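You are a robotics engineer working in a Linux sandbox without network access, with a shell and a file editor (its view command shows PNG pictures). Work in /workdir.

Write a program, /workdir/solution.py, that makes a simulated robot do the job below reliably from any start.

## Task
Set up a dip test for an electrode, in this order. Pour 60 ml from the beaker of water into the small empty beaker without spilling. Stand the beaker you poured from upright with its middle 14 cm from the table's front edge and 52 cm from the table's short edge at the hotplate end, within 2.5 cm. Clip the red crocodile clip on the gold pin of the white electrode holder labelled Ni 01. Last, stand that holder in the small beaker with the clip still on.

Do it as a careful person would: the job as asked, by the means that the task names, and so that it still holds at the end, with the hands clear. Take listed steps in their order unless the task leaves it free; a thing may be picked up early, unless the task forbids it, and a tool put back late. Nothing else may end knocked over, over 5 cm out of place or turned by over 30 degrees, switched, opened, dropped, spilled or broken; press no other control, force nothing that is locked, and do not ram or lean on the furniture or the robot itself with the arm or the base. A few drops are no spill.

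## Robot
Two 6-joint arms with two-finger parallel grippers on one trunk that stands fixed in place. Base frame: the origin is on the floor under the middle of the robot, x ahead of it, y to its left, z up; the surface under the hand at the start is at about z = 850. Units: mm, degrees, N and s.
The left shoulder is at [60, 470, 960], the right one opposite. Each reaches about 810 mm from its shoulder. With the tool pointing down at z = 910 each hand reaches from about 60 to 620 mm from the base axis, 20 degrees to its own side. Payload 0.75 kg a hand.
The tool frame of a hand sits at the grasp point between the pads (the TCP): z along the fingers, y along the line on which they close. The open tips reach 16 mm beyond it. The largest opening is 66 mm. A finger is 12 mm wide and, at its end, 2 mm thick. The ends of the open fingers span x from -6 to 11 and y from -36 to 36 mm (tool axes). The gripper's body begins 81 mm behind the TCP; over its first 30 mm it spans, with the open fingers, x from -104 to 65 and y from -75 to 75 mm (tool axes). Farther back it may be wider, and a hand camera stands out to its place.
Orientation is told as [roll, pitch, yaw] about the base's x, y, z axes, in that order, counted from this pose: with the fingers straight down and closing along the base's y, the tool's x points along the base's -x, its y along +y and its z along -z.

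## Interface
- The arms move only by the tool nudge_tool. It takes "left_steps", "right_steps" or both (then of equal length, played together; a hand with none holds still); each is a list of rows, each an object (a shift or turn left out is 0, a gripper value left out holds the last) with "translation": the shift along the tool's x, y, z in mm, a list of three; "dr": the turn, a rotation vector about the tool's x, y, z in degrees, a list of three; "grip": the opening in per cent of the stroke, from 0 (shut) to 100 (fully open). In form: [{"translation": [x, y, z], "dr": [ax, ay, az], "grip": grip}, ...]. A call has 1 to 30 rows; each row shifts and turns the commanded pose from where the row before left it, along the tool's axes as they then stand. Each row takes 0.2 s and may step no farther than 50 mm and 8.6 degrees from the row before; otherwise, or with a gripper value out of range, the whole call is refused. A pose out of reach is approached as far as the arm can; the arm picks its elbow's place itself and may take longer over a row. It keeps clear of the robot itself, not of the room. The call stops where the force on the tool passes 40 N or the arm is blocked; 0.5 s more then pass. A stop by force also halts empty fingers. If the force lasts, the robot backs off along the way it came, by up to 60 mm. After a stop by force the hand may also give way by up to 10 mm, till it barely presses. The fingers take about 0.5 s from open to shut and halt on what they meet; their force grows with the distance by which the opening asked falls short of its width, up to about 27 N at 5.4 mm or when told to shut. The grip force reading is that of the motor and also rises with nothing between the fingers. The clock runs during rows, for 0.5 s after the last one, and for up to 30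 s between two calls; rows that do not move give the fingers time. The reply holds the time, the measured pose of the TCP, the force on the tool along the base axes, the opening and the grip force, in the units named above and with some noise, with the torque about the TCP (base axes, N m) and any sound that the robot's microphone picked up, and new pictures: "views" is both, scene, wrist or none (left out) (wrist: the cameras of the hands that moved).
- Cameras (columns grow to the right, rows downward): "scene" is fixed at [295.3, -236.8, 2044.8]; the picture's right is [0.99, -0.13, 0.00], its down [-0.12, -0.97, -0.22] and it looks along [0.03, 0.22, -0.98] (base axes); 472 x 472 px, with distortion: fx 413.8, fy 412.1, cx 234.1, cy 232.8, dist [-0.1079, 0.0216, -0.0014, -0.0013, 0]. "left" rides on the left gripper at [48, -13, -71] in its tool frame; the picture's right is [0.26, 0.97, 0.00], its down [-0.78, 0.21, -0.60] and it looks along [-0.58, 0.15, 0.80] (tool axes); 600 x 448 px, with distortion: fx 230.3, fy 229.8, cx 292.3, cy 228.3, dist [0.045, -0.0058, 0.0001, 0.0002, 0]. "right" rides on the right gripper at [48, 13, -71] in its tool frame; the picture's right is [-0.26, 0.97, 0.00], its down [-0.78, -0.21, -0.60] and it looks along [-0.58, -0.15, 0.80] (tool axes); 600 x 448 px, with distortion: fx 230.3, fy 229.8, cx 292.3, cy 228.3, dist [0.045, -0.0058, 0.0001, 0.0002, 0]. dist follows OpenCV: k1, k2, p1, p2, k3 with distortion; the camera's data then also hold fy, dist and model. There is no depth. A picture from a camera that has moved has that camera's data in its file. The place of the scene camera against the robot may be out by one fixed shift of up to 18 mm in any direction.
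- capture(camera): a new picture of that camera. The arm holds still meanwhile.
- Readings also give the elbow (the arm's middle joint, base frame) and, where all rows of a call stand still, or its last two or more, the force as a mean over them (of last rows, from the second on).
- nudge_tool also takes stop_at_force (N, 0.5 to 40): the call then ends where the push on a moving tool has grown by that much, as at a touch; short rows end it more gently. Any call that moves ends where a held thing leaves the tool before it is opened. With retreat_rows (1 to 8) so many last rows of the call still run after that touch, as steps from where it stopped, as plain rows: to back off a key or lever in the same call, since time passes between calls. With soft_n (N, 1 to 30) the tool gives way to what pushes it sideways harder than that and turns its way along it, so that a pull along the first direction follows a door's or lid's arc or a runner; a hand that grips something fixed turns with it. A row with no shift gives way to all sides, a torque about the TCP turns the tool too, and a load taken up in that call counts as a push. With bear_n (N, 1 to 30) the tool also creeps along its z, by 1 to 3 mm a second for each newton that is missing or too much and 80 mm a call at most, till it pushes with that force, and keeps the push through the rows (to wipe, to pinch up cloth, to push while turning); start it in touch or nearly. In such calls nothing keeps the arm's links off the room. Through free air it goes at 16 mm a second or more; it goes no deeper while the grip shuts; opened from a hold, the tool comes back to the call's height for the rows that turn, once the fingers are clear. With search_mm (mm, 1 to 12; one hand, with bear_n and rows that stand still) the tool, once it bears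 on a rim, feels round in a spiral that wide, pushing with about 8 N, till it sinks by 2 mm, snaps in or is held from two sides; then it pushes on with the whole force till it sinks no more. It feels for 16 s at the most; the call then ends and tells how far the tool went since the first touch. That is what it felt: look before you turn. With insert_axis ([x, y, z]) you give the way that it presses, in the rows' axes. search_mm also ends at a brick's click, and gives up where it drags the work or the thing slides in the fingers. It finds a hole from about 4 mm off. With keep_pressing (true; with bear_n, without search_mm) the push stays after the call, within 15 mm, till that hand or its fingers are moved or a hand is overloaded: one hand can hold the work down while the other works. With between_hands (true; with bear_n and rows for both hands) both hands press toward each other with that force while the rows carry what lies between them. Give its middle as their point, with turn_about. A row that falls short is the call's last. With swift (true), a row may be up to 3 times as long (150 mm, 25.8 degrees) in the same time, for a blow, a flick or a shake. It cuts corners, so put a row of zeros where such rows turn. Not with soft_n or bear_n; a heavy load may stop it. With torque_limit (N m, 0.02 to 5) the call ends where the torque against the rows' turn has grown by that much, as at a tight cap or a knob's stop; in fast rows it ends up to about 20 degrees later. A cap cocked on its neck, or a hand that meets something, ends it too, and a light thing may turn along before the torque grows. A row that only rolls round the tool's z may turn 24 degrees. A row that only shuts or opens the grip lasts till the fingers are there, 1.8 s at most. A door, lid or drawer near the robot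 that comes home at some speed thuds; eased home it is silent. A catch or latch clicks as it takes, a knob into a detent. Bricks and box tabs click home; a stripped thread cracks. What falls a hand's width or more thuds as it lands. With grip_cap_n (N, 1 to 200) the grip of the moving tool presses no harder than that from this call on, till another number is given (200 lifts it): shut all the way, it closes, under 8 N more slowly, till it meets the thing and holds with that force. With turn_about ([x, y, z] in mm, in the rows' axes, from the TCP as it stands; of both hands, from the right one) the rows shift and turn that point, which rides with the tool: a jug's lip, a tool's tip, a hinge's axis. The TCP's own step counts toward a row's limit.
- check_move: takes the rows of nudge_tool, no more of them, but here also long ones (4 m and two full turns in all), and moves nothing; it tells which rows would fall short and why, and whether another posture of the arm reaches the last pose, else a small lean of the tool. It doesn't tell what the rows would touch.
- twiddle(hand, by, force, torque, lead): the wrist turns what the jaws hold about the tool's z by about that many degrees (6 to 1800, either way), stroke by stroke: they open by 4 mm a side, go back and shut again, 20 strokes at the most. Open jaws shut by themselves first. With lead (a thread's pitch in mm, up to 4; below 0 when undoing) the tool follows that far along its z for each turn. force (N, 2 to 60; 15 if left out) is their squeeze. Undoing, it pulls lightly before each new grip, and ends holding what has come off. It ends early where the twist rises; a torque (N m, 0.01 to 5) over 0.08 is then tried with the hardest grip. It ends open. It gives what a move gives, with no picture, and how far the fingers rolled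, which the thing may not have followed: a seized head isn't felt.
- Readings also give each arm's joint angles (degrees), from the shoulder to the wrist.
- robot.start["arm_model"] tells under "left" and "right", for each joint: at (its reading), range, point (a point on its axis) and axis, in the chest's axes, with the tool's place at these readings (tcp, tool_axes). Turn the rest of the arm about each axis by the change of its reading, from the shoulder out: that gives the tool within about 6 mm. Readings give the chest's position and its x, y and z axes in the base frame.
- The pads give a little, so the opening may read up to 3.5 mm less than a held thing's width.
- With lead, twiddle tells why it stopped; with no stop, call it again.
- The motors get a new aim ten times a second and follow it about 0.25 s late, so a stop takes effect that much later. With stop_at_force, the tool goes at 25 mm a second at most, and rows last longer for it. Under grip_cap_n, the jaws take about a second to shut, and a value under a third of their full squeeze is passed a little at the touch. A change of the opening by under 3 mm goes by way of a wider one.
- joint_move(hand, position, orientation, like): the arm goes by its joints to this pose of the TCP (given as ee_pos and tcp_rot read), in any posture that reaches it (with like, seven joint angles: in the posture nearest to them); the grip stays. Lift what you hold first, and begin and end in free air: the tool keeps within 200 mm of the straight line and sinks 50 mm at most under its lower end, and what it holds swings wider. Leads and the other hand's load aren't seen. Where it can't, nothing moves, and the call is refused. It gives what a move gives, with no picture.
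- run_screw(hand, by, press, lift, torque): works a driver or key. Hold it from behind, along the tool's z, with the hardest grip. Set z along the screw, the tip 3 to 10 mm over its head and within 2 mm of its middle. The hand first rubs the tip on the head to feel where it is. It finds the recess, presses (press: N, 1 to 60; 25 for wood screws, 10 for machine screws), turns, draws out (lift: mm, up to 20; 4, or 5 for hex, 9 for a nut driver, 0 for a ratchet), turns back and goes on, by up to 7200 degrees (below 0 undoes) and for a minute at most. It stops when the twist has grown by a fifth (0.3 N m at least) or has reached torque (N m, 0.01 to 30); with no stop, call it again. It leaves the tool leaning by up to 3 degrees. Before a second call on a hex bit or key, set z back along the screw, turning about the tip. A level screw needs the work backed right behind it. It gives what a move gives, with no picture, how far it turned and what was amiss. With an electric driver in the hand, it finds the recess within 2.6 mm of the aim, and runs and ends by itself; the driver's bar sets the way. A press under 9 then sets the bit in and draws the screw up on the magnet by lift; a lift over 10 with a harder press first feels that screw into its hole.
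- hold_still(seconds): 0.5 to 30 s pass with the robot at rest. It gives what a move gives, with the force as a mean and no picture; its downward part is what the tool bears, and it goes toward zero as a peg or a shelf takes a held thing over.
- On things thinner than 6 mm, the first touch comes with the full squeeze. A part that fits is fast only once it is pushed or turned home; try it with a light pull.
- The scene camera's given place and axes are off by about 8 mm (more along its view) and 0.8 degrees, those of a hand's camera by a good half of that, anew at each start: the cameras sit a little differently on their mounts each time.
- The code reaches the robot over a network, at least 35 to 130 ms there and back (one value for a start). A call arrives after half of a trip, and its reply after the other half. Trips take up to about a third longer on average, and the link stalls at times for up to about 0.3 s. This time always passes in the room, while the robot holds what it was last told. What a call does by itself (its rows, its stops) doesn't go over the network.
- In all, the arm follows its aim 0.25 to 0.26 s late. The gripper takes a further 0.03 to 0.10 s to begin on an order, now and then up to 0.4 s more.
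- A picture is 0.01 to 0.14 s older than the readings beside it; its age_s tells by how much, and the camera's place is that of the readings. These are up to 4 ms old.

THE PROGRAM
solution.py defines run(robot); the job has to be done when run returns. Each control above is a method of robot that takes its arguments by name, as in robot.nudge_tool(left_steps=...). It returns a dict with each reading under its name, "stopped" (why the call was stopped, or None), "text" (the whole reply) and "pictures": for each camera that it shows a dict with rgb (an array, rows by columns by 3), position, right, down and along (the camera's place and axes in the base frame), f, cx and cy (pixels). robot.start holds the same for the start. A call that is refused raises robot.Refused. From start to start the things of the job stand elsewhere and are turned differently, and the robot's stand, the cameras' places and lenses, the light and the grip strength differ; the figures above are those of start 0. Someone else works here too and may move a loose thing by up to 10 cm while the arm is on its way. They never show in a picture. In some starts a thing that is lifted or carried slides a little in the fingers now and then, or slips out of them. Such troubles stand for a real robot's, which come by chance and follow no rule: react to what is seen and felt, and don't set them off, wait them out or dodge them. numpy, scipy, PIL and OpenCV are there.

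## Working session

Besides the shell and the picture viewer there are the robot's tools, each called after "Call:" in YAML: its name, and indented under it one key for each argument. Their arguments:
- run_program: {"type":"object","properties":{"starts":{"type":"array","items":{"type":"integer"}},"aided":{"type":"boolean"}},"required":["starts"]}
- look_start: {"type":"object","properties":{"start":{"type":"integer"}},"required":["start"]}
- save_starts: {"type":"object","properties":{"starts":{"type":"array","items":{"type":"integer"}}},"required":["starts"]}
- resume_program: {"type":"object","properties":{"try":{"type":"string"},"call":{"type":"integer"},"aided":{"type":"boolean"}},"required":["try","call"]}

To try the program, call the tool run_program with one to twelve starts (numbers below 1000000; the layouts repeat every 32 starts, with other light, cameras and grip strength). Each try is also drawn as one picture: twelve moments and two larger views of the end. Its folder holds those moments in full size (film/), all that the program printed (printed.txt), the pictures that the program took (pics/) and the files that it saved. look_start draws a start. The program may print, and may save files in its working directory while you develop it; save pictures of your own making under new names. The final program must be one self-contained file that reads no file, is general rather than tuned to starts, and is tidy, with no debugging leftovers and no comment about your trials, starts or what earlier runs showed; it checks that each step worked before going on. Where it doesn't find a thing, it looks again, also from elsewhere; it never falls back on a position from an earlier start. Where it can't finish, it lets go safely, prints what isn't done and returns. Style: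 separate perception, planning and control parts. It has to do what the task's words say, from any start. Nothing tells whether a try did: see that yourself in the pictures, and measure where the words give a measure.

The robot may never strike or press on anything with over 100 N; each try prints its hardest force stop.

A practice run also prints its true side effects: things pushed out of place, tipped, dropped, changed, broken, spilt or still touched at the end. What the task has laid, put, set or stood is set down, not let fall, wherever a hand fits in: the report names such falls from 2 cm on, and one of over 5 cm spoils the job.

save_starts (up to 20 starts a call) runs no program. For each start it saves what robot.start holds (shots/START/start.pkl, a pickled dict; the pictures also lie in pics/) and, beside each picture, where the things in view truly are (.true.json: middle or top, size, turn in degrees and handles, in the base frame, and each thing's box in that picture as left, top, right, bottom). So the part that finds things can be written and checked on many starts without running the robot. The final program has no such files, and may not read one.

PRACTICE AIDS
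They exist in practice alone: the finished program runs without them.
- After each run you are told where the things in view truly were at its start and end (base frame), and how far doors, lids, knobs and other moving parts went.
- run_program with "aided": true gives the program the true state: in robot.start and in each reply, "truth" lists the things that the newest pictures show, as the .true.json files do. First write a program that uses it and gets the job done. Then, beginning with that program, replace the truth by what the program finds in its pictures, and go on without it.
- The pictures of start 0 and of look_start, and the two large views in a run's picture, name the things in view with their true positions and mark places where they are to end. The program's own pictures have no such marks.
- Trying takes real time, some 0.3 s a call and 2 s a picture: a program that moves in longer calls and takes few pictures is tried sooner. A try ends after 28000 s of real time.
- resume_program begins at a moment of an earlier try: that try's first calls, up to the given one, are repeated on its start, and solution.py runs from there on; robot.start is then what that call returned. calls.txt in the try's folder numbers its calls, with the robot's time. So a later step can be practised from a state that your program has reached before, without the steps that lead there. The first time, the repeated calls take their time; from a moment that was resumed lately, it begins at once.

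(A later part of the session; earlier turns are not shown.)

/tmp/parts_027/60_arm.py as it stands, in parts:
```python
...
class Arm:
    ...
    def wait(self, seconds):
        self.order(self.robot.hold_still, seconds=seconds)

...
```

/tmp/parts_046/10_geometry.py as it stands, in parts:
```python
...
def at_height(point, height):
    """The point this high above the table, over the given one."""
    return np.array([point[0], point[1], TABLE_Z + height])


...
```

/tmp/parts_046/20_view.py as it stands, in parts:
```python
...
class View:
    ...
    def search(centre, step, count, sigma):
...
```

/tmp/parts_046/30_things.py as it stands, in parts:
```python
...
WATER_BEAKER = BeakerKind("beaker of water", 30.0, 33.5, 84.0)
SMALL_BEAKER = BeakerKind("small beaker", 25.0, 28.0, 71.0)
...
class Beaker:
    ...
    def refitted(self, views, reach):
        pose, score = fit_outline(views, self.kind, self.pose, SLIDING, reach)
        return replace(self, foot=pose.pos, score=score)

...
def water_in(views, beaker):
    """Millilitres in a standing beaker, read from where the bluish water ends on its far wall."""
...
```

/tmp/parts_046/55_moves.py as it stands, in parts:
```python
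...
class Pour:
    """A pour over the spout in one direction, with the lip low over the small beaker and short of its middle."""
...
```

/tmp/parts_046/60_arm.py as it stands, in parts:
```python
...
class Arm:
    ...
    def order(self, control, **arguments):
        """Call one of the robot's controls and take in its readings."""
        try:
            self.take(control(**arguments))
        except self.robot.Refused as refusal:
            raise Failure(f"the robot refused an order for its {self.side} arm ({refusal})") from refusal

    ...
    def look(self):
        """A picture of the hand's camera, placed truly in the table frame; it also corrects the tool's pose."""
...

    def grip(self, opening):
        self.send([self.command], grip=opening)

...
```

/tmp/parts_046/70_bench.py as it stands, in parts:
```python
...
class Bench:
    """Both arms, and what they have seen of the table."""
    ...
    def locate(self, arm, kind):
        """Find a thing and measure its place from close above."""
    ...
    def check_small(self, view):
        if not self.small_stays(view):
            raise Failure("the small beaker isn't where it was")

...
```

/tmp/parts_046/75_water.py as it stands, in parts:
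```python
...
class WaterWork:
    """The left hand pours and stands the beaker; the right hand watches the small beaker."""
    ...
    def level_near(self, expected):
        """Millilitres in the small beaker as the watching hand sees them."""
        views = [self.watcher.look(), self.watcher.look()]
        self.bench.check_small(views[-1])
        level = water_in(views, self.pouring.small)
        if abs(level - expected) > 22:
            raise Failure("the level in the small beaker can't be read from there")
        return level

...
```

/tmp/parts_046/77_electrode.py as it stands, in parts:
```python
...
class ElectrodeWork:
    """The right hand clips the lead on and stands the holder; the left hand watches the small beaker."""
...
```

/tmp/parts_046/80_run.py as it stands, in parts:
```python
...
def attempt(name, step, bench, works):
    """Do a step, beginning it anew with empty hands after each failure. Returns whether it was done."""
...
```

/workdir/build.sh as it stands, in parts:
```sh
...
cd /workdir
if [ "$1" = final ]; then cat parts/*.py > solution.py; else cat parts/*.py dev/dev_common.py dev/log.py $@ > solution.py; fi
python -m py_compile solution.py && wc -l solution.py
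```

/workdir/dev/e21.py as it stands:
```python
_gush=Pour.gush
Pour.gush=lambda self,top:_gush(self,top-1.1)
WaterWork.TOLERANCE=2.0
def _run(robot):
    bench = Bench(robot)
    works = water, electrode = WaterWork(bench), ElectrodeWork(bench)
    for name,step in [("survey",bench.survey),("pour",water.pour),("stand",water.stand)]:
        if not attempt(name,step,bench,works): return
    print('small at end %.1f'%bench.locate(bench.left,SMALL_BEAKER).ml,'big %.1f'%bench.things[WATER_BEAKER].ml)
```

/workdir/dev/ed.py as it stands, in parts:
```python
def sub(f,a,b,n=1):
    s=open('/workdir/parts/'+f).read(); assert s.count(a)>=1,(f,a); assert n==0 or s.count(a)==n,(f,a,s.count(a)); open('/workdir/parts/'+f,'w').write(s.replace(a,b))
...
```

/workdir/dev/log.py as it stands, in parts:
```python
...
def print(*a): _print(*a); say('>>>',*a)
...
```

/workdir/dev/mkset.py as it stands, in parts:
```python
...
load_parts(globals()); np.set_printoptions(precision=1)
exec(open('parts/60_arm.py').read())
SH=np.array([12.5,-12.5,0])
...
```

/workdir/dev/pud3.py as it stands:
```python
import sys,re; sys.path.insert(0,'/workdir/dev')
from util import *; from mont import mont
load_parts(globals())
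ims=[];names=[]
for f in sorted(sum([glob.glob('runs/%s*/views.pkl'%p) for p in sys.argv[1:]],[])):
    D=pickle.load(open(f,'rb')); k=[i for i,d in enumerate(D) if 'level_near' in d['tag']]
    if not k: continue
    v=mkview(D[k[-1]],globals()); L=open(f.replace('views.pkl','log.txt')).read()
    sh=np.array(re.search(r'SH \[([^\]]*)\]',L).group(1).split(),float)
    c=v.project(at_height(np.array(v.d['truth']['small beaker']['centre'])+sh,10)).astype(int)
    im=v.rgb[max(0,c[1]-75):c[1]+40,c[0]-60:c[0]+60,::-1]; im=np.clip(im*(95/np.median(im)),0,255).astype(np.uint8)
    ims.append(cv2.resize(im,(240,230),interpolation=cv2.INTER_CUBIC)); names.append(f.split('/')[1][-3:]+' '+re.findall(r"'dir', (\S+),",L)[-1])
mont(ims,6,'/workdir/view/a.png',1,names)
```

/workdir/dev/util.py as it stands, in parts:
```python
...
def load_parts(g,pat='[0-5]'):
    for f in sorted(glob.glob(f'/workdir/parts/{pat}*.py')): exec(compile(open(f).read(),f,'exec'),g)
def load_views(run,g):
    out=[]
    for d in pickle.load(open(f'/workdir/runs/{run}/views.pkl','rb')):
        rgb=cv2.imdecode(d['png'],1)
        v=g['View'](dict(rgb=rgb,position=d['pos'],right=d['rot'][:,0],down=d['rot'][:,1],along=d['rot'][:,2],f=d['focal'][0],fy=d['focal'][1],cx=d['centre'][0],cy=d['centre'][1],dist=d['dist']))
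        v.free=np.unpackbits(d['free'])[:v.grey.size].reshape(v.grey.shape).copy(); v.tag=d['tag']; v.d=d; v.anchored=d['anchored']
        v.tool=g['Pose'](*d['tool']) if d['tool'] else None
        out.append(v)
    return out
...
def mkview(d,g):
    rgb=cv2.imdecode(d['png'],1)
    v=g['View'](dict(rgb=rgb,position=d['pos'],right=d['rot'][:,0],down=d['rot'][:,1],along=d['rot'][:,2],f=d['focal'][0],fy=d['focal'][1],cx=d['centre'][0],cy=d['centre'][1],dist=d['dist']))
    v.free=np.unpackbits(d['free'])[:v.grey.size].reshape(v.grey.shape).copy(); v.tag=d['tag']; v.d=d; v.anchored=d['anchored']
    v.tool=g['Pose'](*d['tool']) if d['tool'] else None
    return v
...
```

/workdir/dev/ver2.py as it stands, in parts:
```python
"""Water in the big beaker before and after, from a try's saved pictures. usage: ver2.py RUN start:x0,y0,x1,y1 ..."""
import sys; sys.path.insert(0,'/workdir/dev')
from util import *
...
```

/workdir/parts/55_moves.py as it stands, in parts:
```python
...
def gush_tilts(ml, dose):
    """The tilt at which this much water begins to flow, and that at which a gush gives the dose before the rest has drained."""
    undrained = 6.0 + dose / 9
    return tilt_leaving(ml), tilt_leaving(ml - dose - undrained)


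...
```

```bash
cd /workdir; for s in 223 224 226 227 228 229 232 233; do echo "== $s"; grep -E "water small|water beaker|>>>|located left small|SLID" runs/047_start$s/log.txt | cut -c1-130; done; python dev/pud3.py 047
```

```text
== 223
[30]   water small beaker v13 0.0 tilt 0
[30] located left small beaker 0.31 err [ 0.2  0.2 -0.5] tilt 0.0/0 az -68/-68.0 ml 0.0
[36]   water beaker of water v16 148.5 tilt 0
[72]   water small beaker v31 52.6 tilt 28
[74]   hold tip/follow_hold/check_hold v33 holes [43, 150] 0.31 err [-3.   2.6  9.5] tilt 30.9/28 az 30/25.0 SLID by [ 1.  -0.2 11
[81]   water small beaker v36 68.1 tilt 31
[104]   water beaker of water v40 87.9 tilt 0
[110]   water small beaker v43 64.0 tilt 0
[110] located left small beaker 0.29 err [-0.   0.2 -0.5] tilt 0.0/0 az -68/-68.0 ml 64.0
[110] >>> small at end 64.0 big 87.9
[110] >>> calls 110 views 44
== 224
[30]   water small beaker v13 0.0 tilt 0
[30] >>> Could not pour: the small beaker didn't stay in its place.
[43]   water small beaker v19 0.0 tilt 0
[43] located left small beaker 0.30 err [-0.   0.4 -0.5] tilt 0.0/0 az 30/31.0 ml 0.0
[49]   water beaker of water v22 148.8 tilt 0
[83]   water small beaker v37 54.5 tilt 31
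[93]   water small beaker v42 67.8 tilt 31
[117]   water beaker of water v46 86.6 tilt 0
[123]   water small beaker v49 63.8 tilt 0
[123] located left small beaker 0.33 err [ 0.3  0.2 -0.5] tilt 0.0/0 az 30/31.0 ml 63.8
[123] >>> small at end 63.8 big 86.6
[123] >>> calls 123 views 50
== 226
[36]   water small beaker v16 0.0 tilt 0
[36] located left small beaker 0.35 err [-0.1  0.4 -0.5] tilt 0.0/0 az -84/-82.0 ml 0.0
[42]   water beaker of water v19 149.8 tilt 0
[73]   water small beaker v34 54.0 tilt 30
[80]   water small beaker v39 63.0 tilt 29
[103]   water beaker of water v43 92.7 tilt 0
[109]   water small beaker v46 58.6 tilt 0
[109] located left small beaker 0.33 err [-0.1  0.8 -0.5] tilt 0.0/0 az -82/-82.0 ml 58.6
[109] >>> small at end 58.6 big 92.7
[109] >>> calls 109 views 47
== 227
[30]   water small beaker v13 0.0 tilt 0
[30] >>> Could not pour: the small beaker didn't stay in its place.
[43]   water small beaker v19 0.0 tilt 0
[43] located left small beaker 0.31 err [ 0.  -0.1 -0.5] tilt 0.0/0 az 62/61.0 ml 0.0
[49]   water beaker of water v22 149.2 tilt 0
[83]   water small beaker v37 56.2 tilt 31
[91]   water small beaker v42 65.0 tilt 30
[114]   water beaker of water v46 89.3 tilt 0
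[120]   water small beaker v49 61.4 tilt 0
[120] located left small beaker 0.32 err [-0.1 -0.5 -0.5] tilt 0.0/0 az 62/61.0 ml 61.4
[120] >>> small at end 61.4 big 89.3
[120] >>> calls 120 views 50
== 228
[36]   water small beaker v16 0.0 tilt 0
[36] located left small beaker 0.36 err [-0.1 -0.1 -0.5] tilt 0.0/0 az 78/77.0 ml 0.0
[42]   water beaker of water v19 148.8 tilt 0
[76]   water small beaker v34 56.1 tilt 31
[85]   water small beaker v39 67.1 tilt 30
[108]   water beaker of water v43 87.6 tilt 0
[114]   water small beaker v46 62.2 tilt 0
[114] located left small beaker 0.34 err [-0.1  0.  -0.5] tilt 0.0/0 az 78/77.0 ml 62.2
[114] >>> small at end 62.2 big 87.6
[114] >>> calls 114 views 47
== 229
[30]   water small beaker v13 0.0 tilt 0
[30] located left small beaker 0.32 err [ 0.2  0.1 -0.5] tilt 0.0/0 az 12/11.0 ml 0.0
[36]   water beaker of water v16 149.1 tilt 0
[71]   water small beaker v31 53.0 tilt 30
[79]   water small beaker v36 65.7 tilt 31
[103]   water beaker of water v40 88.8 tilt 0
[109]   water small beaker v43 63.8 tilt 0
[109] located left small beaker 0.26 err [ 0.3  0.3 -0.5] tilt 0.0/0 az 10/11.0 ml 63.8
[109] >>> small at end 63.8 big 88.8
[109] >>> calls 109 views 44
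== 232
[31]   water small beaker v13 0.0 tilt 0
[31] located left small beaker 0.33 err [ 0.4 -0.1 -0.5] tilt 0.0/0 az -152/-152.0 ml 0.0
[37]   water beaker of water v16 147.2 tilt 0
[64] >>> Could not pour: the beaker has slipped in the fingers.
[81]   water small beaker v30 0.0 tilt 0
[81] located left small beaker 0.31 err [ 0.3 -0.3 -0.5] tilt 0.0/0 az -152/-152.0 ml 0.0
[87]   water beaker of water v33 147.4 tilt 0
[118]   water small beaker v48 58.5 tilt 31
[143]   water beaker of water v52 91.4 tilt 0
[149]   water small beaker v55 56.9 tilt 0
[149] located left small beaker 0.34 err [ 0.6 -0.2 -0.5] tilt 0.0/0 az -152/-152.0 ml 56.9
[149] >>> small at end 56.9 big 91.4
[149] >>> calls 149 views 56
== 233
[30]   water small beaker v13 0.0 tilt 0
[30] located left small beaker 0.37 err [ 0.4 -0.4 -0.5] tilt 0.0/0 az 170/169.0 ml 0.0
[36]   water beaker of water v16 149.1 tilt 0
[68]   water small beaker v31 58.1 tilt 30
[92]   water beaker of water v35 95.9 tilt 0
[98]   water small beaker v38 54.7 tilt 0
[98] located left small beaker 0.35 err [ 0.2 -0.1 -0.5] tilt 0.0/0 az 170/169.0 ml 54.7
[98] >>> small at end 54.7 big 95.9
[98] >>> calls 98 views 39
```

View /workdir/view/a.png

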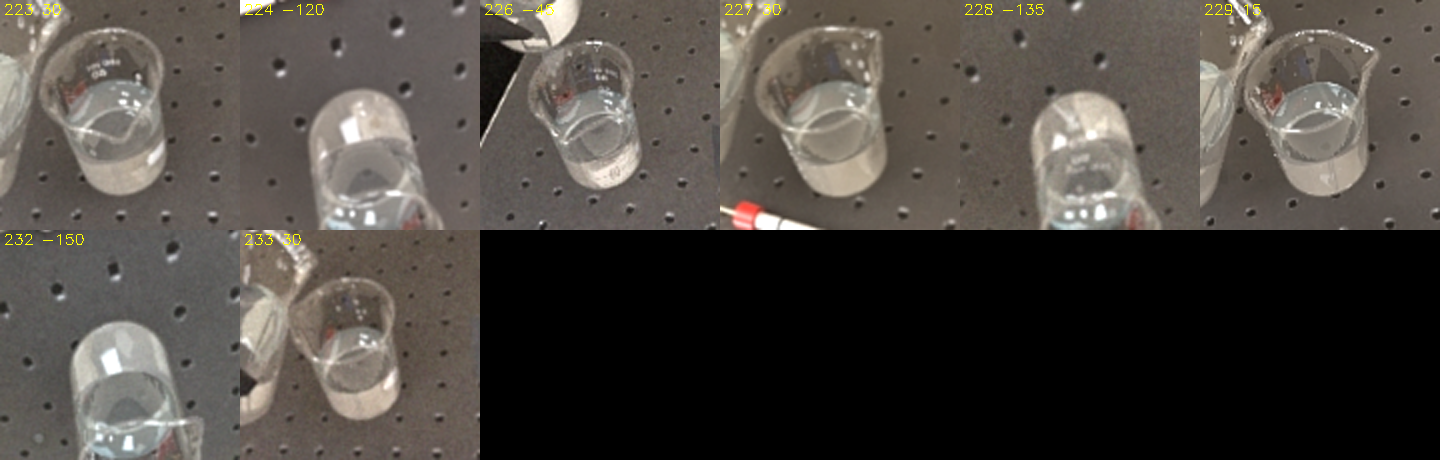

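```bash
cd /workdir && cat > dev/t40.py <<'EOF'
import sys,re; sys.path.insert(0,'/workdir/dev')
from util import *
load_parts(globals())
rows=[]
for f in sorted(sum([glob.glob('runs/%s*/views.pkl'%p) for p in sys.argv[1:]],[])):
    D=pickle.load(open(f,'rb')); k=[i for i,d in enumerate(D) if 'level_near' in d['tag']]
    if not k: continue
    L=open(f.replace('views.pkl','log.txt')).read(); n=D[k[-1]]['n']
    sh=np.array(re.search(r'SH \[([^\]]*)\]',L).group(1).split(),float)
    loc=[m for m in re.finditer(r'\[(\d+)\] located \w+ small beaker \S+ err \[([^\]]*)\]',L) if int(m.group(1))<n][-1]
    t=[d for d in D if d['n']<=int(loc.group(1))][-1]['truth']['small beaker']
    b=Beaker(SMALL_BEAKER,at_height(np.array(t['centre'])+sh+np.array(loc.group(2).split(),float),0))
    big=[float(x) for x in re.findall(r'water beaker of water v\d+ (\S+)',L)]
    after=[x for x in big if x<120]; before=[x for x in big if x>120]
    idx=[k[-2],k[-1]]+[i for i in range(k[-1]+1,k[-1]+2) if D[i]['tag'].startswith('r:')]
    V=[mkview(D[i],globals()) for i in idx]
    a=[water_in([v],b) for v in V]; r=[water_in([v],b.refitted([v],3.0)) for v in V]
    if len(a)<3 or not after: continue
    p=np.mean(before)-np.mean(after); rows.append([p,*a,*r])
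    print(f.split('/')[1],'lost %.1f'%p,'known',np.array(a)-p,'refit',np.array(r)-p)
R=np.array(rows); E=R[:,1:]-R[:,:1]; print('lost',R[:,0].mean(),R[:,0].std()); print('median',np.median(E,0),'sd',E.std(0))
EOF
python dev/t40.py 034 036 047
```

```text
034_start109 lost 57.7 known [3.6  2.88 2.31] refit [-0.03 -0.33 -1.58]
034_start127 lost 62.7 known [3.61 2.35 2.23] refit [2.81 0.8  0.84]
034_start138 lost 59.9 known [1.98 0.43 0.58] refit [ 1.18 -0.   -0.53]
034_start152 lost 56.1 known [2.51 0.56 0.64] refit [ 3.15  0.53 -1.12]
034_start164 lost 61.9 known [5.22 5.07 1.88] refit [3.24 3.14 0.23]
034_start171 lost 58.0 known [1.86 0.13 0.2 ] refit [ 0.2  -1.51 -1.43]
034_start177 lost 58.3 known [1.84 0.29 0.18] refit [ 3.49 -0.5  -0.14]
034_start180 lost 59.2 known [3.49 1.85 2.19] refit [ 3.44  1.68 -0.7 ]
034_start182 lost 58.2 known [1.67 1.56 1.9 ] refit [ 1.93  1.85 -0.45]
034_start186 lost 60.9 known [3.95 1.33 1.42] refit [ 2.64 -0.22  0.03]
034_start189 lost 60.5 known [-2.09 -2.31 -2.11] refit [0.36 0.07 2.62]
034_start190 lost 56.2 known [3.87 1.73 1.66] refit [ 2.13 -0.15  0.16]
036_start208 lost 61.9 known [2.93 2.92 2.62] refit [0.1  0.51 0.8 ]
036_start212 lost 59.2 known [3.25 1.19 1.17] refit [3.03 1.   0.96]
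036_start213 lost 58.2 known [3.53 1.87 1.93] refit [ 1.06 -0.78 -1.28]
036_start214 lost 60.6 known [ 1.46 -1.96 -1.98] refit [ 0.85 -3.77 -1.17]
036_start215 lost 59.9 known [1.95 1.08 0.36] refit [-0.27 -1.46 -1.33]
036_start216 lost 59.2 known [2.59 0.43 0.96] refit [ 1.05 -0.32  0.11]
036_start217 lost 59.1 known [4.51 2.42 2.34] refit [ 1.8   1.76 -0.19]
036_start218 lost 60.0 known [0.95 1.12 1.06] refit [-0.72 -0.54 -0.43]
036_start219 lost 57.6 known [4.37 2.62 2.38] refit [ 1.95 -0.4  -0.74]
036_start220 lost 60.4 known [2.71 1.14 1.51] refit [ 1.76 -1.07 -0.19]
036_start221 lost 61.7 known [-1.16 -0.55 -1.26] refit [-1.02 -0.16  0.81]
036_start222 lost 58.0 known [-5.05 -5.26 -5.79] refit [2.28 1.25 1.16]
047_start223 lost 60.6 known [7.62 7.66 3.13] refit [4.75 4.92 1.05]
047_start224 lost 62.2 known [5.48 5.59 1.62] refit [6.67 6.81 1.58]
047_start226 lost 57.1 known [5.88 6.03 2.31] refit [4.41 4.57 1.13]
047_start227 lost 59.9 known [5.07 5.07 1.63] refit [ 2.61  3.02 -0.65]
047_start228 lost 61.2 known [5.07 6.47 2.7 ] refit [ 2.81  4.72 -0.15]
047_start229 lost 60.3 known [5.3  5.3  4.84] refit [1.28 1.18 1.13]
047_start232 lost 55.9 known [3.55 1.6  1.9 ] refit [ 1.29  1.41 -0.78]
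047_start233 lost 53.2 known [4.56 5.37 4.36] refit [0.36 1.36 1.09]
lost 59.24125 2.0822385039903577
median [ 3.51  1.67  1.65  1.86  0.52 -0.14] sd [2.41 2.71 1.94 1.66 2.13 1.  ]
```

```bash
cd /workdir && python - <<'EOF'
import sys; sys.path.insert(0,'dev')
from ed import *
sub('parts/75_water.py','''        """Millilitres in the small beaker as the watching hand sees them."""
        views = [self.watcher.look(), self.watcher.look()]
        self.bench.check_small(views[-1])
        level = water_in(views, self.pouring.small)
''','''        """Millilitres in the small beaker as the watching hand sees them once the water has calmed."""
        self.watcher.wait(2.0)
        views = [self.watcher.look(), self.watcher.look()]
        self.bench.check_small(views[-1])
        level = water_in(views, self.pouring.small.refitted(views, 3.0))
''')
sub('parts/60_arm.py','''    def grip(self, opening):
''','''    def wait(self, seconds):
        self.order(self.robot.hold_still, seconds=seconds)

    def grip(self, opening):
''')
import glob
f=[f for f in glob.glob('parts/*.py') if 'undrained = 6.0' in open(f).read()][0]
sub(f,'undrained = 6.0 + dose / 9','undrained = 5.0 + dose / 8')
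EOF
diff -r parts /tmp/parts_046; sed -i 's/^WaterWork.TOLERANCE=2.0$//' dev/e21.py; ./build.sh dev/e21.py
```

```text
2373 solution.py
Traceback (most recent call last):
  File "<stdin>", line 3, in <module>
  File "/workdir/dev/ed.py", line 2, in sub
    s=open('/workdir/parts/'+f).read(); assert s.count(a)>=1,(f,a); assert n==0 or s.count(a)==n,(f,a,s.count(a)); open('/workdir/parts/'+f,'w').write(s.replace(a,b))
      ~~~~^^^^^^^^^^^^^^^^^^^^^
FileNotFoundError: [Errno 2] No such file or directory: '/workdir/parts/parts/75_water.py'
```

```bash
cd /workdir && python - <<'EOF'
import sys; sys.path.insert(0,'dev')
from ed import *
sub('75_water.py','''        """Millilitres in the small beaker as the watching hand sees them."""
        views = [self.watcher.look(), self.watcher.look()]
        self.bench.check_small(views[-1])
        level = water_in(views, self.pouring.small)
''','''        """Millilitres in the small beaker as the watching hand sees them once the water has calmed."""
        self.watcher.wait(2.0)
        views = [self.watcher.look(), self.watcher.look()]
        self.bench.check_small(views[-1])
        level = water_in(views, self.pouring.small.refitted(views, 3.0))
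''')
sub('60_arm.py','''    def grip(self, opening):
''','''    def wait(self, seconds):
        self.order(self.robot.hold_still, seconds=seconds)

    def grip(self, opening):
''')
import glob
f=[f for f in glob.glob('parts/*.py') if 'undrained = 6.0' in open(f).read()][0]
sub(f.split('/')[1],'undrained = 6.0 + dose / 9','undrained = 5.0 + dose / 8')
EOF
diff -r parts /tmp/parts_046; ./build.sh dev/e21.py; cat dev/e21.py
```

```text
diff -r parts/55_moves.py /tmp/parts_046/55_moves.py
83c83
<     undrained = 5.0 + dose / 8
---
>     undrained = 6.0 + dose / 9
diff -r parts/60_arm.py /tmp/parts_046/60_arm.py
226,228d225
<     def wait(self, seconds):
<         self.order(self.robot.hold_still, seconds=seconds)
< 
diff -r parts/75_water.py /tmp/parts_046/75_water.py
159,160c159
<         """Millilitres in the small beaker as the watching hand sees them once the water has calmed."""
<         self.watcher.wait(2.0)
---
>         """Millilitres in the small beaker as the watching hand sees them."""
163c162
<         level = water_in(views, self.pouring.small.refitted(views, 3.0))
---
>         level = water_in(views, self.pouring.small)
2377 solution.py
_gush=Pour.gush
Pour.gush=lambda self,top:_gush(self,top-1.1)

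def _run(robot):
    bench = Bench(robot)
    works = water, electrode = WaterWork(bench), ElectrodeWork(bench)
    for name,step in [("survey",bench.survey),("pour",water.pour),("stand",water.stand)]:
        if not attempt(name,step,bench,works): return
    print('small at end %.1f'%bench.locate(bench.left,SMALL_BEAKER).ml,'big %.1f'%bench.things[WATER_BEAKER].ml)
```

Call:
run_program:
  starts: [225,228,229,230,231,233]
  aided: true

```text
start 225: the program ran to its end; ended at 181 s after 101 calls; force stops 0; side effects: none; picture: runs/048_start225/film.png
truly, at the start (base frame, mm): rinse beaker middle [550.0, 130.0, 892.0], turned -90.0 degrees; small beaker middle [461.0, 96.0, 886.0], turned 125.0 degrees; optical table front edge top [425.0, 80.0, 850.0], turned -90.0 degrees; red crocodile clip middle [571.0, -171.0, 855.0], turned 0.0 degrees; electrode holder middle [491.0, -90.0, 856.0], turned -90.0 degrees
truly, at the end (base frame, mm): rinse beaker middle [437.0, 178.0, 892.0], turned -89.0 degrees; small beaker middle [461.0, 96.0, 886.0], turned 125.0 degrees; optical table front edge top [425.0, 80.0, 850.0], turned -90.0 degrees; red crocodile clip middle [571.0, -171.0, 855.0], turned 0.0 degrees; electrode holder middle [491.0, -90.0, 856.0], turned -90.0 degrees; notebook middle [430.0, -645.0, 856.0], turned -94.0 degrees; paper strip middle [748.0, -18.0, 850.0], its own corners [[719.0, 254.0, 850.0], [718.0, -291.0, 850.0], [776.0, -291.0, 850.0], [777.0, 254.0, 850.0]], 100% lying open; red lead middle [645.0, -362.0, 852.0]; medium stir bar middle [634.0, -585.0, 858.0], turned -96.0 degrees; long stir bar middle [650.0, -585.0, 858.0], turned -88.0 degrees; glass dish middle [650.0, -585.0, 856.0], turned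 -90.0 degrees
truly, parts that move: stirring speed knob turns from 0 (shut) to 280 (open) degrees: 0 at the start, 0 to 0 on the way, 0 at the end; heat knob turns from 0 (shut) to 280 (open) degrees: 0 at the start, 0 to 0 on the way, 0 at the end
small at end 57.8 big 92.3
calls 101 views 39

start 228: the program ran to its end; ended at 184 s after 103 calls; force stops 0; side effects: none; picture: runs/048_start228/film.png
truly, at the start (base frame, mm): rinse beaker middle [481.0, 176.0, 892.0], turned -124.0 degrees; small beaker middle [373.0, 31.0, 886.0], turned 78.0 degrees; optical table front edge top [375.0, 130.0, 850.0], turned -90.0 degrees; red crocodile clip middle [521.0, -121.0, 855.0], turned 0.0 degrees; electrode holder middle [441.0, -40.0, 856.0], turned -90.0 degrees
truly, at the end (base frame, mm): rinse beaker middle [383.0, 226.0, 892.0], turned -133.0 degrees; small beaker middle [373.0, 31.0, 886.0], turned 78.0 degrees; optical table front edge top [375.0, 130.0, 850.0], turned -90.0 degrees; red crocodile clip middle [521.0, -121.0, 855.0], turned 0.0 degrees; electrode holder middle [441.0, -40.0, 856.0], turned -90.0 degrees; notebook middle [380.0, -595.0, 856.0], turned -94.0 degrees; medium stir bar middle [584.0, -535.0, 858.0], turned -96.0 degrees; red lead middle [595.0, -312.0, 852.0]; long stir bar middle [600.0, -535.0, 858.0], turned -88.0 degrees; glass dish middle [600.0, -535.0, 856.0], turned -90.0 degrees; short stir bar middle [616.0, -535.0, 858.0], turned -80.0 degrees; paper strip middle [698.0, 32.0, 850.0], its own corners [[668.0, 304.0, 850.0], [669.0, -240.0, 850.0], [727.0, -240.0, 850.0], [726.0, 304.0, 850.0]], 100% lying open; marker pen middle [545.0, -650.0, 859.0], turned -84.0 degrees
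truly, parts that move: heat knob turns from 0 (shut) to 280 (open) degrees: 0 at the start, 0 to 0 on the way, 0 at the end; stirring speed knob turns from 0 (shut) to 280 (open) degrees: 0 at the start, 0 to 0 on the way, 0 at the end
small at end 54.3 big 94.3
calls 103 views 39

start 229: the program ran to its end; ended at 286 s after 163 calls; force stops 0; side effects: none; picture: runs/048_start229/film.png
truly, at the start (base frame, mm): rinse beaker middle [502.0, 155.0, 892.0], turned 13.0 degrees; small beaker middle [433.0, -41.0, 886.0], turned 11.0 degrees; optical table front edge top [375.0, 30.0, 850.0], turned -90.0 degrees; red crocodile clip middle [521.0, -221.0, 855.0], turned 0.0 degrees; electrode holder middle [441.0, -140.0, 856.0], turned -90.0 degrees
truly, at the end (base frame, mm): rinse beaker middle [381.0, 122.0, 892.0], turned 13.0 degrees; small beaker middle [435.0, -40.0, 886.0], turned 11.0 degrees; optical table front edge top [375.0, 30.0, 850.0], turned -90.0 degrees; red crocodile clip middle [521.0, -221.0, 855.0], turned 0.0 degrees; electrode holder middle [441.0, -140.0, 856.0], turned -90.0 degrees; paper strip middle [698.0, -68.0, 850.0], its own corners [[668.0, 204.0, 850.0], [669.0, -340.0, 850.0], [727.0, -340.0, 850.0], [726.0, 204.0, 850.0]], 100% lying open; red lead middle [595.0, -412.0, 852.0]; notebook middle [380.0, -695.0, 856.0], turned -94.0 degrees; medium stir bar middle [584.0, -635.0, 858.0], turned -96.0 degrees; long stir bar middle [600.0, -635.0, 858.0], turned -88.0 degrees; glass dish middle [600.0, -635.0, 856.0], turned -90.0 degrees; short stir bar middle [616.0, -635.0, 858.0], turned -80.0 degrees
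truly, parts that move: heat knob turns from 0 (shut) to 280 (open) degrees: 0 at the start, 0 to 0 on the way, 0 at the end; stirring speed knob turns from 0 (shut) to 280 (open) degrees: 0 at the start, 0 to 0 on the way, 0 at the end
Could not pour: the beaker has slipped in the fingers.
small at end 61.6 big 88.8
calls 163 views 61

start 230: the program ran to its end; ended at 195 s after 120 calls; force stops 0; side effects: none; picture: runs/048_start230/film.png
truly, at the start (base frame, mm): rinse beaker middle [548.0, 121.0, 892.0], turned -134.0 degrees; small beaker middle [521.0, -83.0, 886.0], turned -154.0 degrees; optical table front edge top [425.0, 30.0, 850.0], turned -90.0 degrees; red crocodile clip middle [571.0, -221.0, 855.0], turned 0.0 degrees; electrode holder middle [491.0, -140.0, 856.0], turned -90.0 degrees
truly, at the end (base frame, mm): rinse beaker middle [434.0, 126.0, 892.0], turned -118.0 degrees; small beaker middle [521.0, -83.0, 886.0], turned -154.0 degrees; optical table front edge top [425.0, 30.0, 850.0], turned -90.0 degrees; red crocodile clip middle [571.0, -221.0, 855.0], turned 0.0 degrees; electrode holder middle [491.0, -140.0, 856.0], turned -90.0 degrees; paper strip middle [748.0, -68.0, 850.0], its own corners [[718.0, 204.0, 850.0], [719.0, -340.0, 850.0], [777.0, -340.0, 850.0], [776.0, 204.0, 850.0]], 100% lying open; notebook middle [430.0, -695.0, 856.0], turned -94.0 degrees; red lead middle [645.0, -412.0, 852.0]
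truly, parts that move: stirring speed knob turns from 0 (shut) to 280 (open) degrees: 0 at the start, 0 to 0 on the way, 0 at the end; heat knob turns from 0 (shut) to 280 (open) degrees: 0 at the start, 0 to 0 on the way, 0 at the end
small at end 67.8 big 83.4
calls 120 views 44

start 231: the program ran to its end; ended at 314 s after 178 calls; force stops 0; side effects: none; picture: runs/048_start231/film.png
truly, at the start (base frame, mm): rinse beaker middle [499.0, 94.0, 892.0], turned -92.0 degrees; small beaker middle [425.0, -29.0, 886.0], turned -71.0 degrees; optical table front edge top [375.0, 30.0, 850.0], turned -90.0 degrees; red crocodile clip middle [521.0, -221.0, 855.0], turned 0.0 degrees; electrode holder middle [441.0, -140.0, 856.0], turned -90.0 degrees
truly, at the end (base frame, mm): rinse beaker middle [382.0, 126.0, 892.0], turned -89.0 degrees; small beaker middle [425.0, -33.0, 886.0], turned -71.0 degrees; optical table front edge top [375.0, 30.0, 850.0], turned -90.0 degrees; red crocodile clip middle [521.0, -221.0, 855.0], turned 0.0 degrees; electrode holder middle [441.0, -140.0, 856.0], turned -90.0 degrees; paper strip middle [697.0, -68.0, 850.0], its own corners [[669.0, 204.0, 850.0], [668.0, -341.0, 850.0], [726.0, -341.0, 850.0], [727.0, 204.0, 850.0]], 100% lying open; red lead middle [595.0, -412.0, 852.0]; notebook middle [380.0, -695.0, 856.0], turned -94.0 degrees; medium stir bar middle [584.0, -635.0, 858.0], turned -96.0 degrees; long stir bar middle [600.0, -635.0, 858.0], turned -88.0 degrees; glass dish middle [600.0, -635.0, 856.0], turned -90.0 degrees; short stir bar middle [616.0, -635.0, 858.0], turned -80.0 degrees
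truly, parts that move: heat knob turns from 0 (shut) to 280 (open) degrees: 0 at the start, 0 to 0 on the way, 0 at the end; stirring speed knob turns from 0 (shut) to 280 (open) degrees: 0 at the start, 0 to 0 on the way, 0 at the end
Could not pour: the small beaker isn't where it was.
small at end 58.1 big 93.9
calls 178 views 58

start 233: the program ran to its end; ended at 187 s after 104 calls; force stops 0; side effects: none; picture: runs/048_start233/film.png
truly, at the start (base frame, mm): rinse beaker middle [462.0, 191.0, 892.0], turned 17.0 degrees; small beaker middle [437.0, 84.0, 886.0], turned 169.0 degrees; optical table front edge top [375.0, 80.0, 850.0], turned -90.0 degrees; red crocodile clip middle [521.0, -171.0, 855.0], turned 0.0 degrees; electrode holder middle [441.0, -90.0, 856.0], turned -90.0 degrees
truly, at the end (base frame, mm): rinse beaker middle [383.0, 172.0, 892.0], turned 28.0 degrees; small beaker middle [437.0, 84.0, 886.0], turned 169.0 degrees; optical table front edge top [375.0, 80.0, 850.0], turned -90.0 degrees; red crocodile clip middle [521.0, -171.0, 855.0], turned 0.0 degrees; electrode holder middle [441.0, -90.0, 856.0], turned -90.0 degrees; paper strip middle [698.0, -18.0, 850.0], its own corners [[668.0, 254.0, 850.0], [669.0, -290.0, 850.0], [727.0, -290.0, 850.0], [726.0, 254.0, 850.0]], 100% lying open; notebook middle [380.0, -645.0, 856.0], turned -94.0 degrees; red lead middle [595.0, -362.0, 852.0]; medium stir bar middle [584.0, -585.0, 858.0], turned -96.0 degrees; long stir bar middle [600.0, -585.0, 858.0], turned -88.0 degrees; glass dish middle [600.0, -585.0, 856.0], turned -90.0 degrees; short stir bar middle [616.0, -585.0, 858.0], turned -80.0 degrees
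truly, parts that move: heat knob turns from 0 (shut) to 280 (open) degrees: 0 at the start, 0 to 0 on the way, 0 at the end; stirring speed knob turns from 0 (shut) to 280 (open) degrees: 0 at the start, 0 to 0 on the way, 0 at the end
small at end 65.8 big 85.1
calls 104 views 44
```

```bash
cd /workdir && for s in 225 228 229 230 231 233; do echo "== $s"; grep -E "water small|water beaker|>>> C|SLID|refit.*level_near" runs/048_start$s/log.txt | grep -v "small beaker v[0-9]* 0.0" | cut -c1-150; done; python dev/pud3.py 048
```

```text
== 225
[36]   water beaker of water v16 149.4 tilt 0
[72]   refit level_near/check_small/small_stays v31 holes 176 0.47 by [ 0.  -0.7] err [ 0.2 -0.7 -0.5] tilt 0.0/0 az 124/125.0
[72]   water small beaker v31 58.6 tilt 31
[95]   water beaker of water v35 92.3 tilt 0
[101]   water small beaker v38 57.8 tilt 0
== 228
[36]   water beaker of water v16 150.1 tilt 0
[74]   refit level_near/check_small/small_stays v31 holes 146 0.47 by [ 0.2 -0.4] err [ 0.3 -0.6 -0.5] tilt 0.0/0 az 78/78.0
[74]   water small beaker v31 56.5 tilt 30
[97]   water beaker of water v35 94.3 tilt 0
[103]   water small beaker v38 54.3 tilt 0
== 229
[36]   water beaker of water v16 149.1 tilt 0
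[58]   hold tip/follow_hold/check_hold v26 holes [32, 197] 0.11 err [-7.2 -0.  22.7] tilt 0.6/0 az 15/9.0 SLID by [-3.  -4.3  1.5] [ 0.  -4.4  0. ]: e
[58] >>> Could not pour: the beaker has slipped in the fingers.
[81]   water beaker of water v33 150.5 tilt 0
[123]   refit level_near/check_small/small_stays v48 holes 155 0.50 by [ 0.6 -0.4] err [ 0.6 -0.4 -0.5] tilt 0.0/0 az 12/11.0
[123]   water small beaker v48 53.1 tilt 30
[132]   refit level_near/check_small/small_stays v53 holes 156 0.49 by [2.6 0.7] err [ 0.6 -0.3 -0.5] tilt 0.0/0 az 12/11.0
[132]   water small beaker v53 62.2 tilt 30
[157]   water beaker of water v57 88.8 tilt 0
[163]   water small beaker v60 61.6 tilt 0
== 230
[40]   water beaker of water v16 148.7 tilt 0
[75]   refit level_near/check_small/small_stays v31 holes 132 0.49 by [0.1 0.6] err [ 0.4  0.9 -0.5] tilt 0.0/0 az -156/-154.0
[75]   water small beaker v31 52.0 tilt 31
[86]   refit level_near/check_small/small_stays v36 holes 129 0.48 by [-0.4 -1.1] err [-0.1 -0.8 -0.5] tilt 0.0/0 az -156/-154.0
[86]   water small beaker v36 67.1 tilt 32
[112]   water beaker of water v40 83.4 tilt 0
[120]   water small beaker v43 67.8 tilt 0
== 231
[37]   water beaker of water v16 149.2 tilt 0
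[74]   refit level_near/check_small/small_stays v31 holes 172 0.53 by [-0.1 -4. ] err [ 0.4  0.2 -0.5] tilt 0.0/0 az -72/-71.0
[74] >>> Could not pour: the small beaker isn't where it was.
[99]   water small beaker v35 57.9 tilt 0
[105]   water beaker of water v38 92.9 tilt 0
[112]   water beaker of water v41 92.2 tilt 0
[119]   water small beaker v44 57.8 tilt 0
[125]   water beaker of water v47 93.3 tilt 0
[172]   water beaker of water v54 93.9 tilt 0
[178]   water small beaker v57 58.1 tilt 0
== 233
[36]   water beaker of water v16 148.9 tilt 0
[66]   refit level_near/check_small/small_stays v31 holes 132 0.47 by [-0.8  2.4] err [-0.5  2.2 -0.5] tilt 0.0/0 az 170/169.0
[66]   water small beaker v31 49.2 tilt 30
[74]   refit level_near/check_small/small_stays v36 holes 132 0.43 by [-0.3  1.6] err [-0.1  1.4 -0.5] tilt 0.0/0 az 170/169.0
[74]   water small beaker v36 65.0 tilt 32
[98]   water beaker of water v40 85.1 tilt 0
[104]   water small beaker v43 65.8 tilt 0
```

View /workdir/view/a.png

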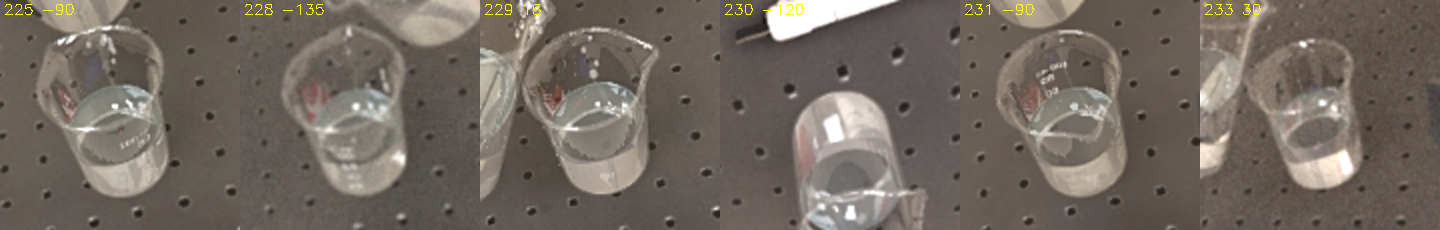

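```bash
cd /workdir && python - <<'EOF'
import sys; sys.path.insert(0,'dev')
from ed import *
sub('55_moves.py','undrained = 5.0 + dose / 8','undrained = 3.5 + dose / 6.5')
EOF
cat > dev/e22.py <<'EOF'
_gush=Pour.gush
Pour.gush=lambda self,top:_gush(self,top-0.8)
_level=WaterWork.level_near
_N=[0]
def _forced(self,expected):
    r=_level(self,expected); _N[0]+=1
    return 55.9 if _N[0]==1 else 60.0
WaterWork.level_near=_forced
def _run(robot):
    bench = Bench(robot)
    works = water, electrode = WaterWork(bench), ElectrodeWork(bench)
    for name,step in [("survey",bench.survey),("pour",water.pour),("stand",water.stand)]:
        if not attempt(name,step,bench,works): return
    print('small at end %.1f'%bench.locate(bench.left,SMALL_BEAKER).ml,'big %.1f'%bench.things[WATER_BEAKER].ml)
EOF
./build.sh dev/e22.py
```

```text
2382 solution.py
```

Call:
run_program:
  starts: [223,224,226,227,230,233]
  aided: true

```text
start 223: the program ran to its end; ended at 194 s after 114 calls; force stops 0; side effects: none; picture: runs/049_start223/film.png
truly, at the start (base frame, mm): rinse beaker middle [402.0, 236.0, 892.0], turned 33.0 degrees; small beaker middle [386.0, 24.0, 886.0], turned -68.0 degrees; optical table front edge top [325.0, 130.0, 850.0], turned -90.0 degrees; red crocodile clip middle [471.0, -121.0, 855.0], turned 0.0 degrees; electrode holder middle [391.0, -40.0, 856.0], turned -90.0 degrees; red lead middle [545.0, -312.0, 852.0]
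truly, at the end (base frame, mm): rinse beaker middle [332.0, 225.0, 892.0], turned 32.0 degrees; small beaker middle [386.0, 24.0, 886.0], turned -68.0 degrees; optical table front edge top [325.0, 130.0, 850.0], turned -90.0 degrees; red crocodile clip middle [471.0, -121.0, 855.0], turned 0.0 degrees; electrode holder middle [391.0, -40.0, 856.0], turned -90.0 degrees; notebook middle [330.0, -595.0, 856.0], turned -94.0 degrees; paper strip middle [648.0, 32.0, 850.0], its own corners [[618.0, 304.0, 850.0], [619.0, -240.0, 850.0], [677.0, -240.0, 850.0], [676.0, 304.0, 850.0]], 100% lying open; red lead middle [545.0, -312.0, 852.0]; long stir bar middle [550.0, -535.0, 858.0], turned -88.0 degrees; glass dish middle [550.0, -535.0, 856.0], turned -90.0 degrees; marker pen middle [495.0, -650.0, 859.0], turned -84.0 degrees
truly, parts that move: heat knob turns from 0 (shut) to 280 (open) degrees: 0 at the start, 0 to 0 on the way, 0 at the end; stirring speed knob turns from 0 (shut) to 280 (open) degrees: 0 at the start, 0 to 0 on the way, 0 at the end
small at end 61.4 big 90.4
calls 114 views 44

start 224: the program ran to its end; ended at 187 s after 111 calls; force stops 0; side effects: none; picture: runs/049_start224/film.png
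truly, at the start (base frame, mm): rinse beaker middle [454.0, 157.0, 892.0], turned -161.0 degrees; small beaker middle [422.0, 42.0, 886.0], turned 31.0 degrees; optical table front edge top [325.0, 80.0, 850.0], turned -90.0 degrees; red crocodile clip middle [471.0, -171.0, 855.0], turned 0.0 degrees; electrode holder middle [391.0, -90.0, 856.0], turned -90.0 degrees
truly, at the end (base frame, mm): rinse beaker middle [330.0, 172.0, 892.0], turned -121.0 degrees; small beaker middle [422.0, 42.0, 886.0], turned 31.0 degrees; optical table front edge top [325.0, 80.0, 850.0], turned -90.0 degrees; red crocodile clip middle [471.0, -171.0, 855.0], turned 0.0 degrees; electrode holder middle [391.0, -90.0, 856.0], turned -90.0 degrees; paper strip middle [648.0, -18.0, 850.0], its own corners [[618.0, 254.0, 850.0], [619.0, -290.0, 850.0], [677.0, -290.0, 850.0], [676.0, 254.0, 850.0]], 100% lying open; red lead middle [545.0, -362.0, 852.0]; notebook middle [330.0, -645.0, 856.0], turned -94.0 degrees; medium stir bar middle [534.0, -585.0, 858.0], turned -96.0 degrees; long stir bar middle [550.0, -585.0, 858.0], turned -88.0 degrees; glass dish middle [550.0, -585.0, 856.0], turned -90.0 degrees; webcam middle [689.0, -348.0, 909.0], turned -90.0 degrees; paper strip middle [771.0, -30.0, 850.0], its own corners [[745.0, 242.0, 850.0], [744.0, -302.0, 850.0], [798.0, -302.0, 850.0], [799.0, 242.0, 850.0]], 100% lying open; marker pen middle [495.0, -700.0, 859.0], turned -84.0 degrees
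truly, parts that move: heat knob turns from 0 (shut) to 280 (open) degrees: 0 at the start, 0 to 0 on the way, 0 at the end; stirring speed knob turns from 0 (shut) to 280 (open) degrees: 0 at the start, 0 to 0 on the way, 0 at the end
small at end 62.9 big 87.0
calls 111 views 45

start 226: the program ran to its end; ended at 200 s after 112 calls; force stops 0; side effects: none; picture: runs/049_start226/film.png
truly, at the start (base frame, mm): rinse beaker middle [494.0, 243.0, 892.0], turned -51.0 degrees; small beaker middle [391.0, 64.0, 886.0], turned -81.0 degrees; optical table front edge top [375.0, 80.0, 850.0], turned -90.0 degrees; red crocodile clip middle [521.0, -171.0, 855.0], turned 0.0 degrees; electrode holder middle [441.0, -90.0, 856.0], turned -90.0 degrees
truly, at the end (base frame, mm): rinse beaker middle [381.0, 173.0, 892.0], turned -43.0 degrees; small beaker middle [391.0, 64.0, 886.0], turned -81.0 degrees; optical table front edge top [375.0, 80.0, 850.0], turned -90.0 degrees; red crocodile clip middle [521.0, -171.0, 855.0], turned 0.0 degrees; electrode holder middle [441.0, -90.0, 856.0], turned -90.0 degrees; notebook middle [380.0, -645.0, 856.0], turned -94.0 degrees; red lead middle [595.0, -362.0, 852.0]; paper strip middle [698.0, -18.0, 850.0], its own corners [[669.0, 254.0, 850.0], [668.0, -291.0, 850.0], [726.0, -291.0, 850.0], [727.0, 254.0, 850.0]], 100% lying open; medium stir bar middle [584.0, -585.0, 858.0], turned -96.0 degrees; long stir bar middle [600.0, -585.0, 858.0], turned -88.0 degrees; glass dish middle [600.0, -585.0, 856.0], turned -90.0 degrees; marker pen middle [545.0, -700.0, 859.0], turned -84.0 degrees
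truly, parts that move: heat knob turns from 0 (shut) to 280 (open) degrees: 0 at the start, 0 to 0 on the way, 0 at the end; stirring speed knob turns from 0 (shut) to 280 (open) degrees: 0 at the start, 0 to 0 on the way, 0 at the end
small at end 67.0 big 84.1
calls 112 views 44

start 227: the program ran to its end; ended at 214 s after 123 calls; force stops 0; side effects: none; picture: runs/049_start227/film.png
truly, at the start (base frame, mm): rinse beaker middle [444.0, 252.0, 892.0], turned 39.0 degrees; small beaker middle [343.0, 26.0, 886.0], turned 62.0 degrees; optical table front edge top [325.0, 80.0, 850.0], turned -90.0 degrees; red crocodile clip middle [471.0, -171.0, 855.0], turned 0.0 degrees; electrode holder middle [391.0, -90.0, 856.0], turned -90.0 degrees
truly, at the end (base frame, mm): rinse beaker middle [329.0, 174.0, 892.0], turned 15.0 degrees; small beaker middle [283.0, -45.0, 886.0], turned 62.0 degrees; optical table front edge top [325.0, 80.0, 850.0], turned -90.0 degrees; red crocodile clip middle [471.0, -171.0, 855.0], turned 0.0 degrees; electrode holder middle [391.0, -90.0, 856.0], turned -90.0 degrees; notebook middle [330.0, -645.0, 856.0], turned -94.0 degrees; red lead middle [545.0, -362.0, 852.0]; long stir bar middle [550.0, -585.0, 858.0], turned -88.0 degrees; glass dish middle [550.0, -585.0, 856.0], turned -90.0 degrees; marker pen middle [495.0, -700.0, 859.0], turned -84.0 degrees; paper strip middle [648.0, -18.0, 850.0], its own corners [[618.0, 254.0, 850.0], [619.0, -290.0, 850.0], [677.0, -290.0, 850.0], [676.0, 254.0, 850.0]], 100% lying open; webcam middle [689.0, -348.0, 909.0], turned -90.0 degrees
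truly, parts that move: heat knob turns from 0 (shut) to 280 (open) degrees: 0 at the start, 0 to 0 on the way, 0 at the end; stirring speed knob turns from 0 (shut) to 280 (open) degrees: 0 at the start, 0 to 0 on the way, 0 at the end; potentiostat power button slides from 0 (shut) to 2 (open) mm: -0 at the start, -0 to -0 on the way, -0 at the end; potentiostat run button slides from 0 (shut) to 2 (open) mm: -0 at the start, -0 to -0 on the way, -0 at the end
Could not pour: the small beaker didn't stay in its place.
small at end 68.1 big 83.0
calls 123 views 50

start 230: the program ran to its end; ended at 198 s after 120 calls; force stops 0; side effects: none; picture: runs/049_start230/film.png
truly, at the start (base frame, mm): rinse beaker middle [548.0, 121.0, 892.0], turned -134.0 degrees; small beaker middle [521.0, -83.0, 886.0], turned -154.0 degrees; optical table front edge top [425.0, 30.0, 850.0], turned -90.0 degrees; red crocodile clip middle [571.0, -221.0, 855.0], turned 0.0 degrees; electrode holder middle [491.0, -140.0, 856.0], turned -90.0 degrees
truly, at the end (base frame, mm): rinse beaker middle [434.0, 128.0, 892.0], turned -118.0 degrees; small beaker middle [521.0, -83.0, 886.0], turned -154.0 degrees; optical table front edge top [425.0, 30.0, 850.0], turned -90.0 degrees; red crocodile clip middle [571.0, -221.0, 855.0], turned 0.0 degrees; electrode holder middle [491.0, -140.0, 856.0], turned -90.0 degrees; paper strip middle [748.0, -68.0, 850.0], its own corners [[718.0, 204.0, 850.0], [719.0, -340.0, 850.0], [777.0, -340.0, 850.0], [776.0, 204.0, 850.0]], 100% lying open; notebook middle [430.0, -695.0, 856.0], turned -94.0 degrees; red lead middle [645.0, -412.0, 852.0]
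truly, parts that move: stirring speed knob turns from 0 (shut) to 280 (open) degrees: 0 at the start, 0 to 0 on the way, 0 at the end; heat knob turns from 0 (shut) to 280 (open) degrees: 0 at the start, 0 to 0 on the way, 0 at the end
small at end 65.0 big 86.9
calls 120 views 44

start 233: the program ran to its end; ended at 220 s after 124 calls; force stops 0; side effects: none; picture: runs/049_start233/film.png
truly, at the start (base frame, mm): rinse beaker middle [462.0, 191.0, 892.0], turned 17.0 degrees; small beaker middle [437.0, 84.0, 886.0], turned 169.0 degrees; optical table front edge top [375.0, 80.0, 850.0], turned -90.0 degrees; red crocodile clip middle [521.0, -171.0, 855.0], turned 0.0 degrees; electrode holder middle [441.0, -90.0, 856.0], turned -90.0 degrees
truly, at the end (base frame, mm): rinse beaker middle [383.0, 169.0, 892.0], turned 14.0 degrees; small beaker middle [414.0, 19.0, 886.0], turned 164.0 degrees; optical table front edge top [375.0, 80.0, 850.0], turned -90.0 degrees; red crocodile clip middle [521.0, -171.0, 855.0], turned 0.0 degrees; electrode holder middle [441.0, -90.0, 856.0], turned -90.0 degrees; notebook middle [380.0, -645.0, 856.0], turned -94.0 degrees; paper strip middle [698.0, -18.0, 850.0], its own corners [[668.0, 254.0, 850.0], [669.0, -290.0, 850.0], [727.0, -290.0, 850.0], [726.0, 254.0, 850.0]], 100% lying open; red lead middle [595.0, -362.0, 852.0]; medium stir bar middle [584.0, -585.0, 858.0], turned -96.0 degrees; long stir bar middle [600.0, -585.0, 858.0], turned -88.0 degrees; glass dish middle [600.0, -585.0, 856.0], turned -90.0 degrees; short stir bar middle [616.0, -585.0, 858.0], turned -80.0 degrees
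truly, parts that move: heat knob turns from 0 (shut) to 280 (open) degrees: 0 at the start, 0 to 0 on the way, 0 at the end; stirring speed knob turns from 0 (shut) to 280 (open) degrees: 0 at the start, 0 to 0 on the way, 0 at the end
Could not pour: the small beaker didn't stay in its place.
small at end 60.2 big 89.9
calls 124 views 50
```

```bash
cd /workdir && for s in 223 224 226 227 230 233; do echo "$s: $(grep -E "water small|water beaker" runs/049_start$s/log.txt | grep -v "small beaker v[0-9]* 0.0" | sed -E 's/.*water (small|beaker).* v[0-9]+ ([0-9.]+).*/\1 \2/' | tr '\n' ';')"; done; python dev/pud3.py 049
```

```text
223: beaker 148.8;small 54.5;small 60.7;beaker 90.4;small 61.4;
224: beaker 149.0;small 56.9;small 63.9;beaker 87.0;small 62.9;
226: beaker 149.8;small 60.6;small 64.8;beaker 84.1;small 67.0;
227: beaker 149.4;small 64.1;small 71.1;beaker 83.0;small 68.1;
230: beaker 148.5;small 53.4;small 63.9;beaker 86.9;small 65.0;
233: beaker 149.4;small 53.5;small 58.9;beaker 89.9;small 60.2;
```

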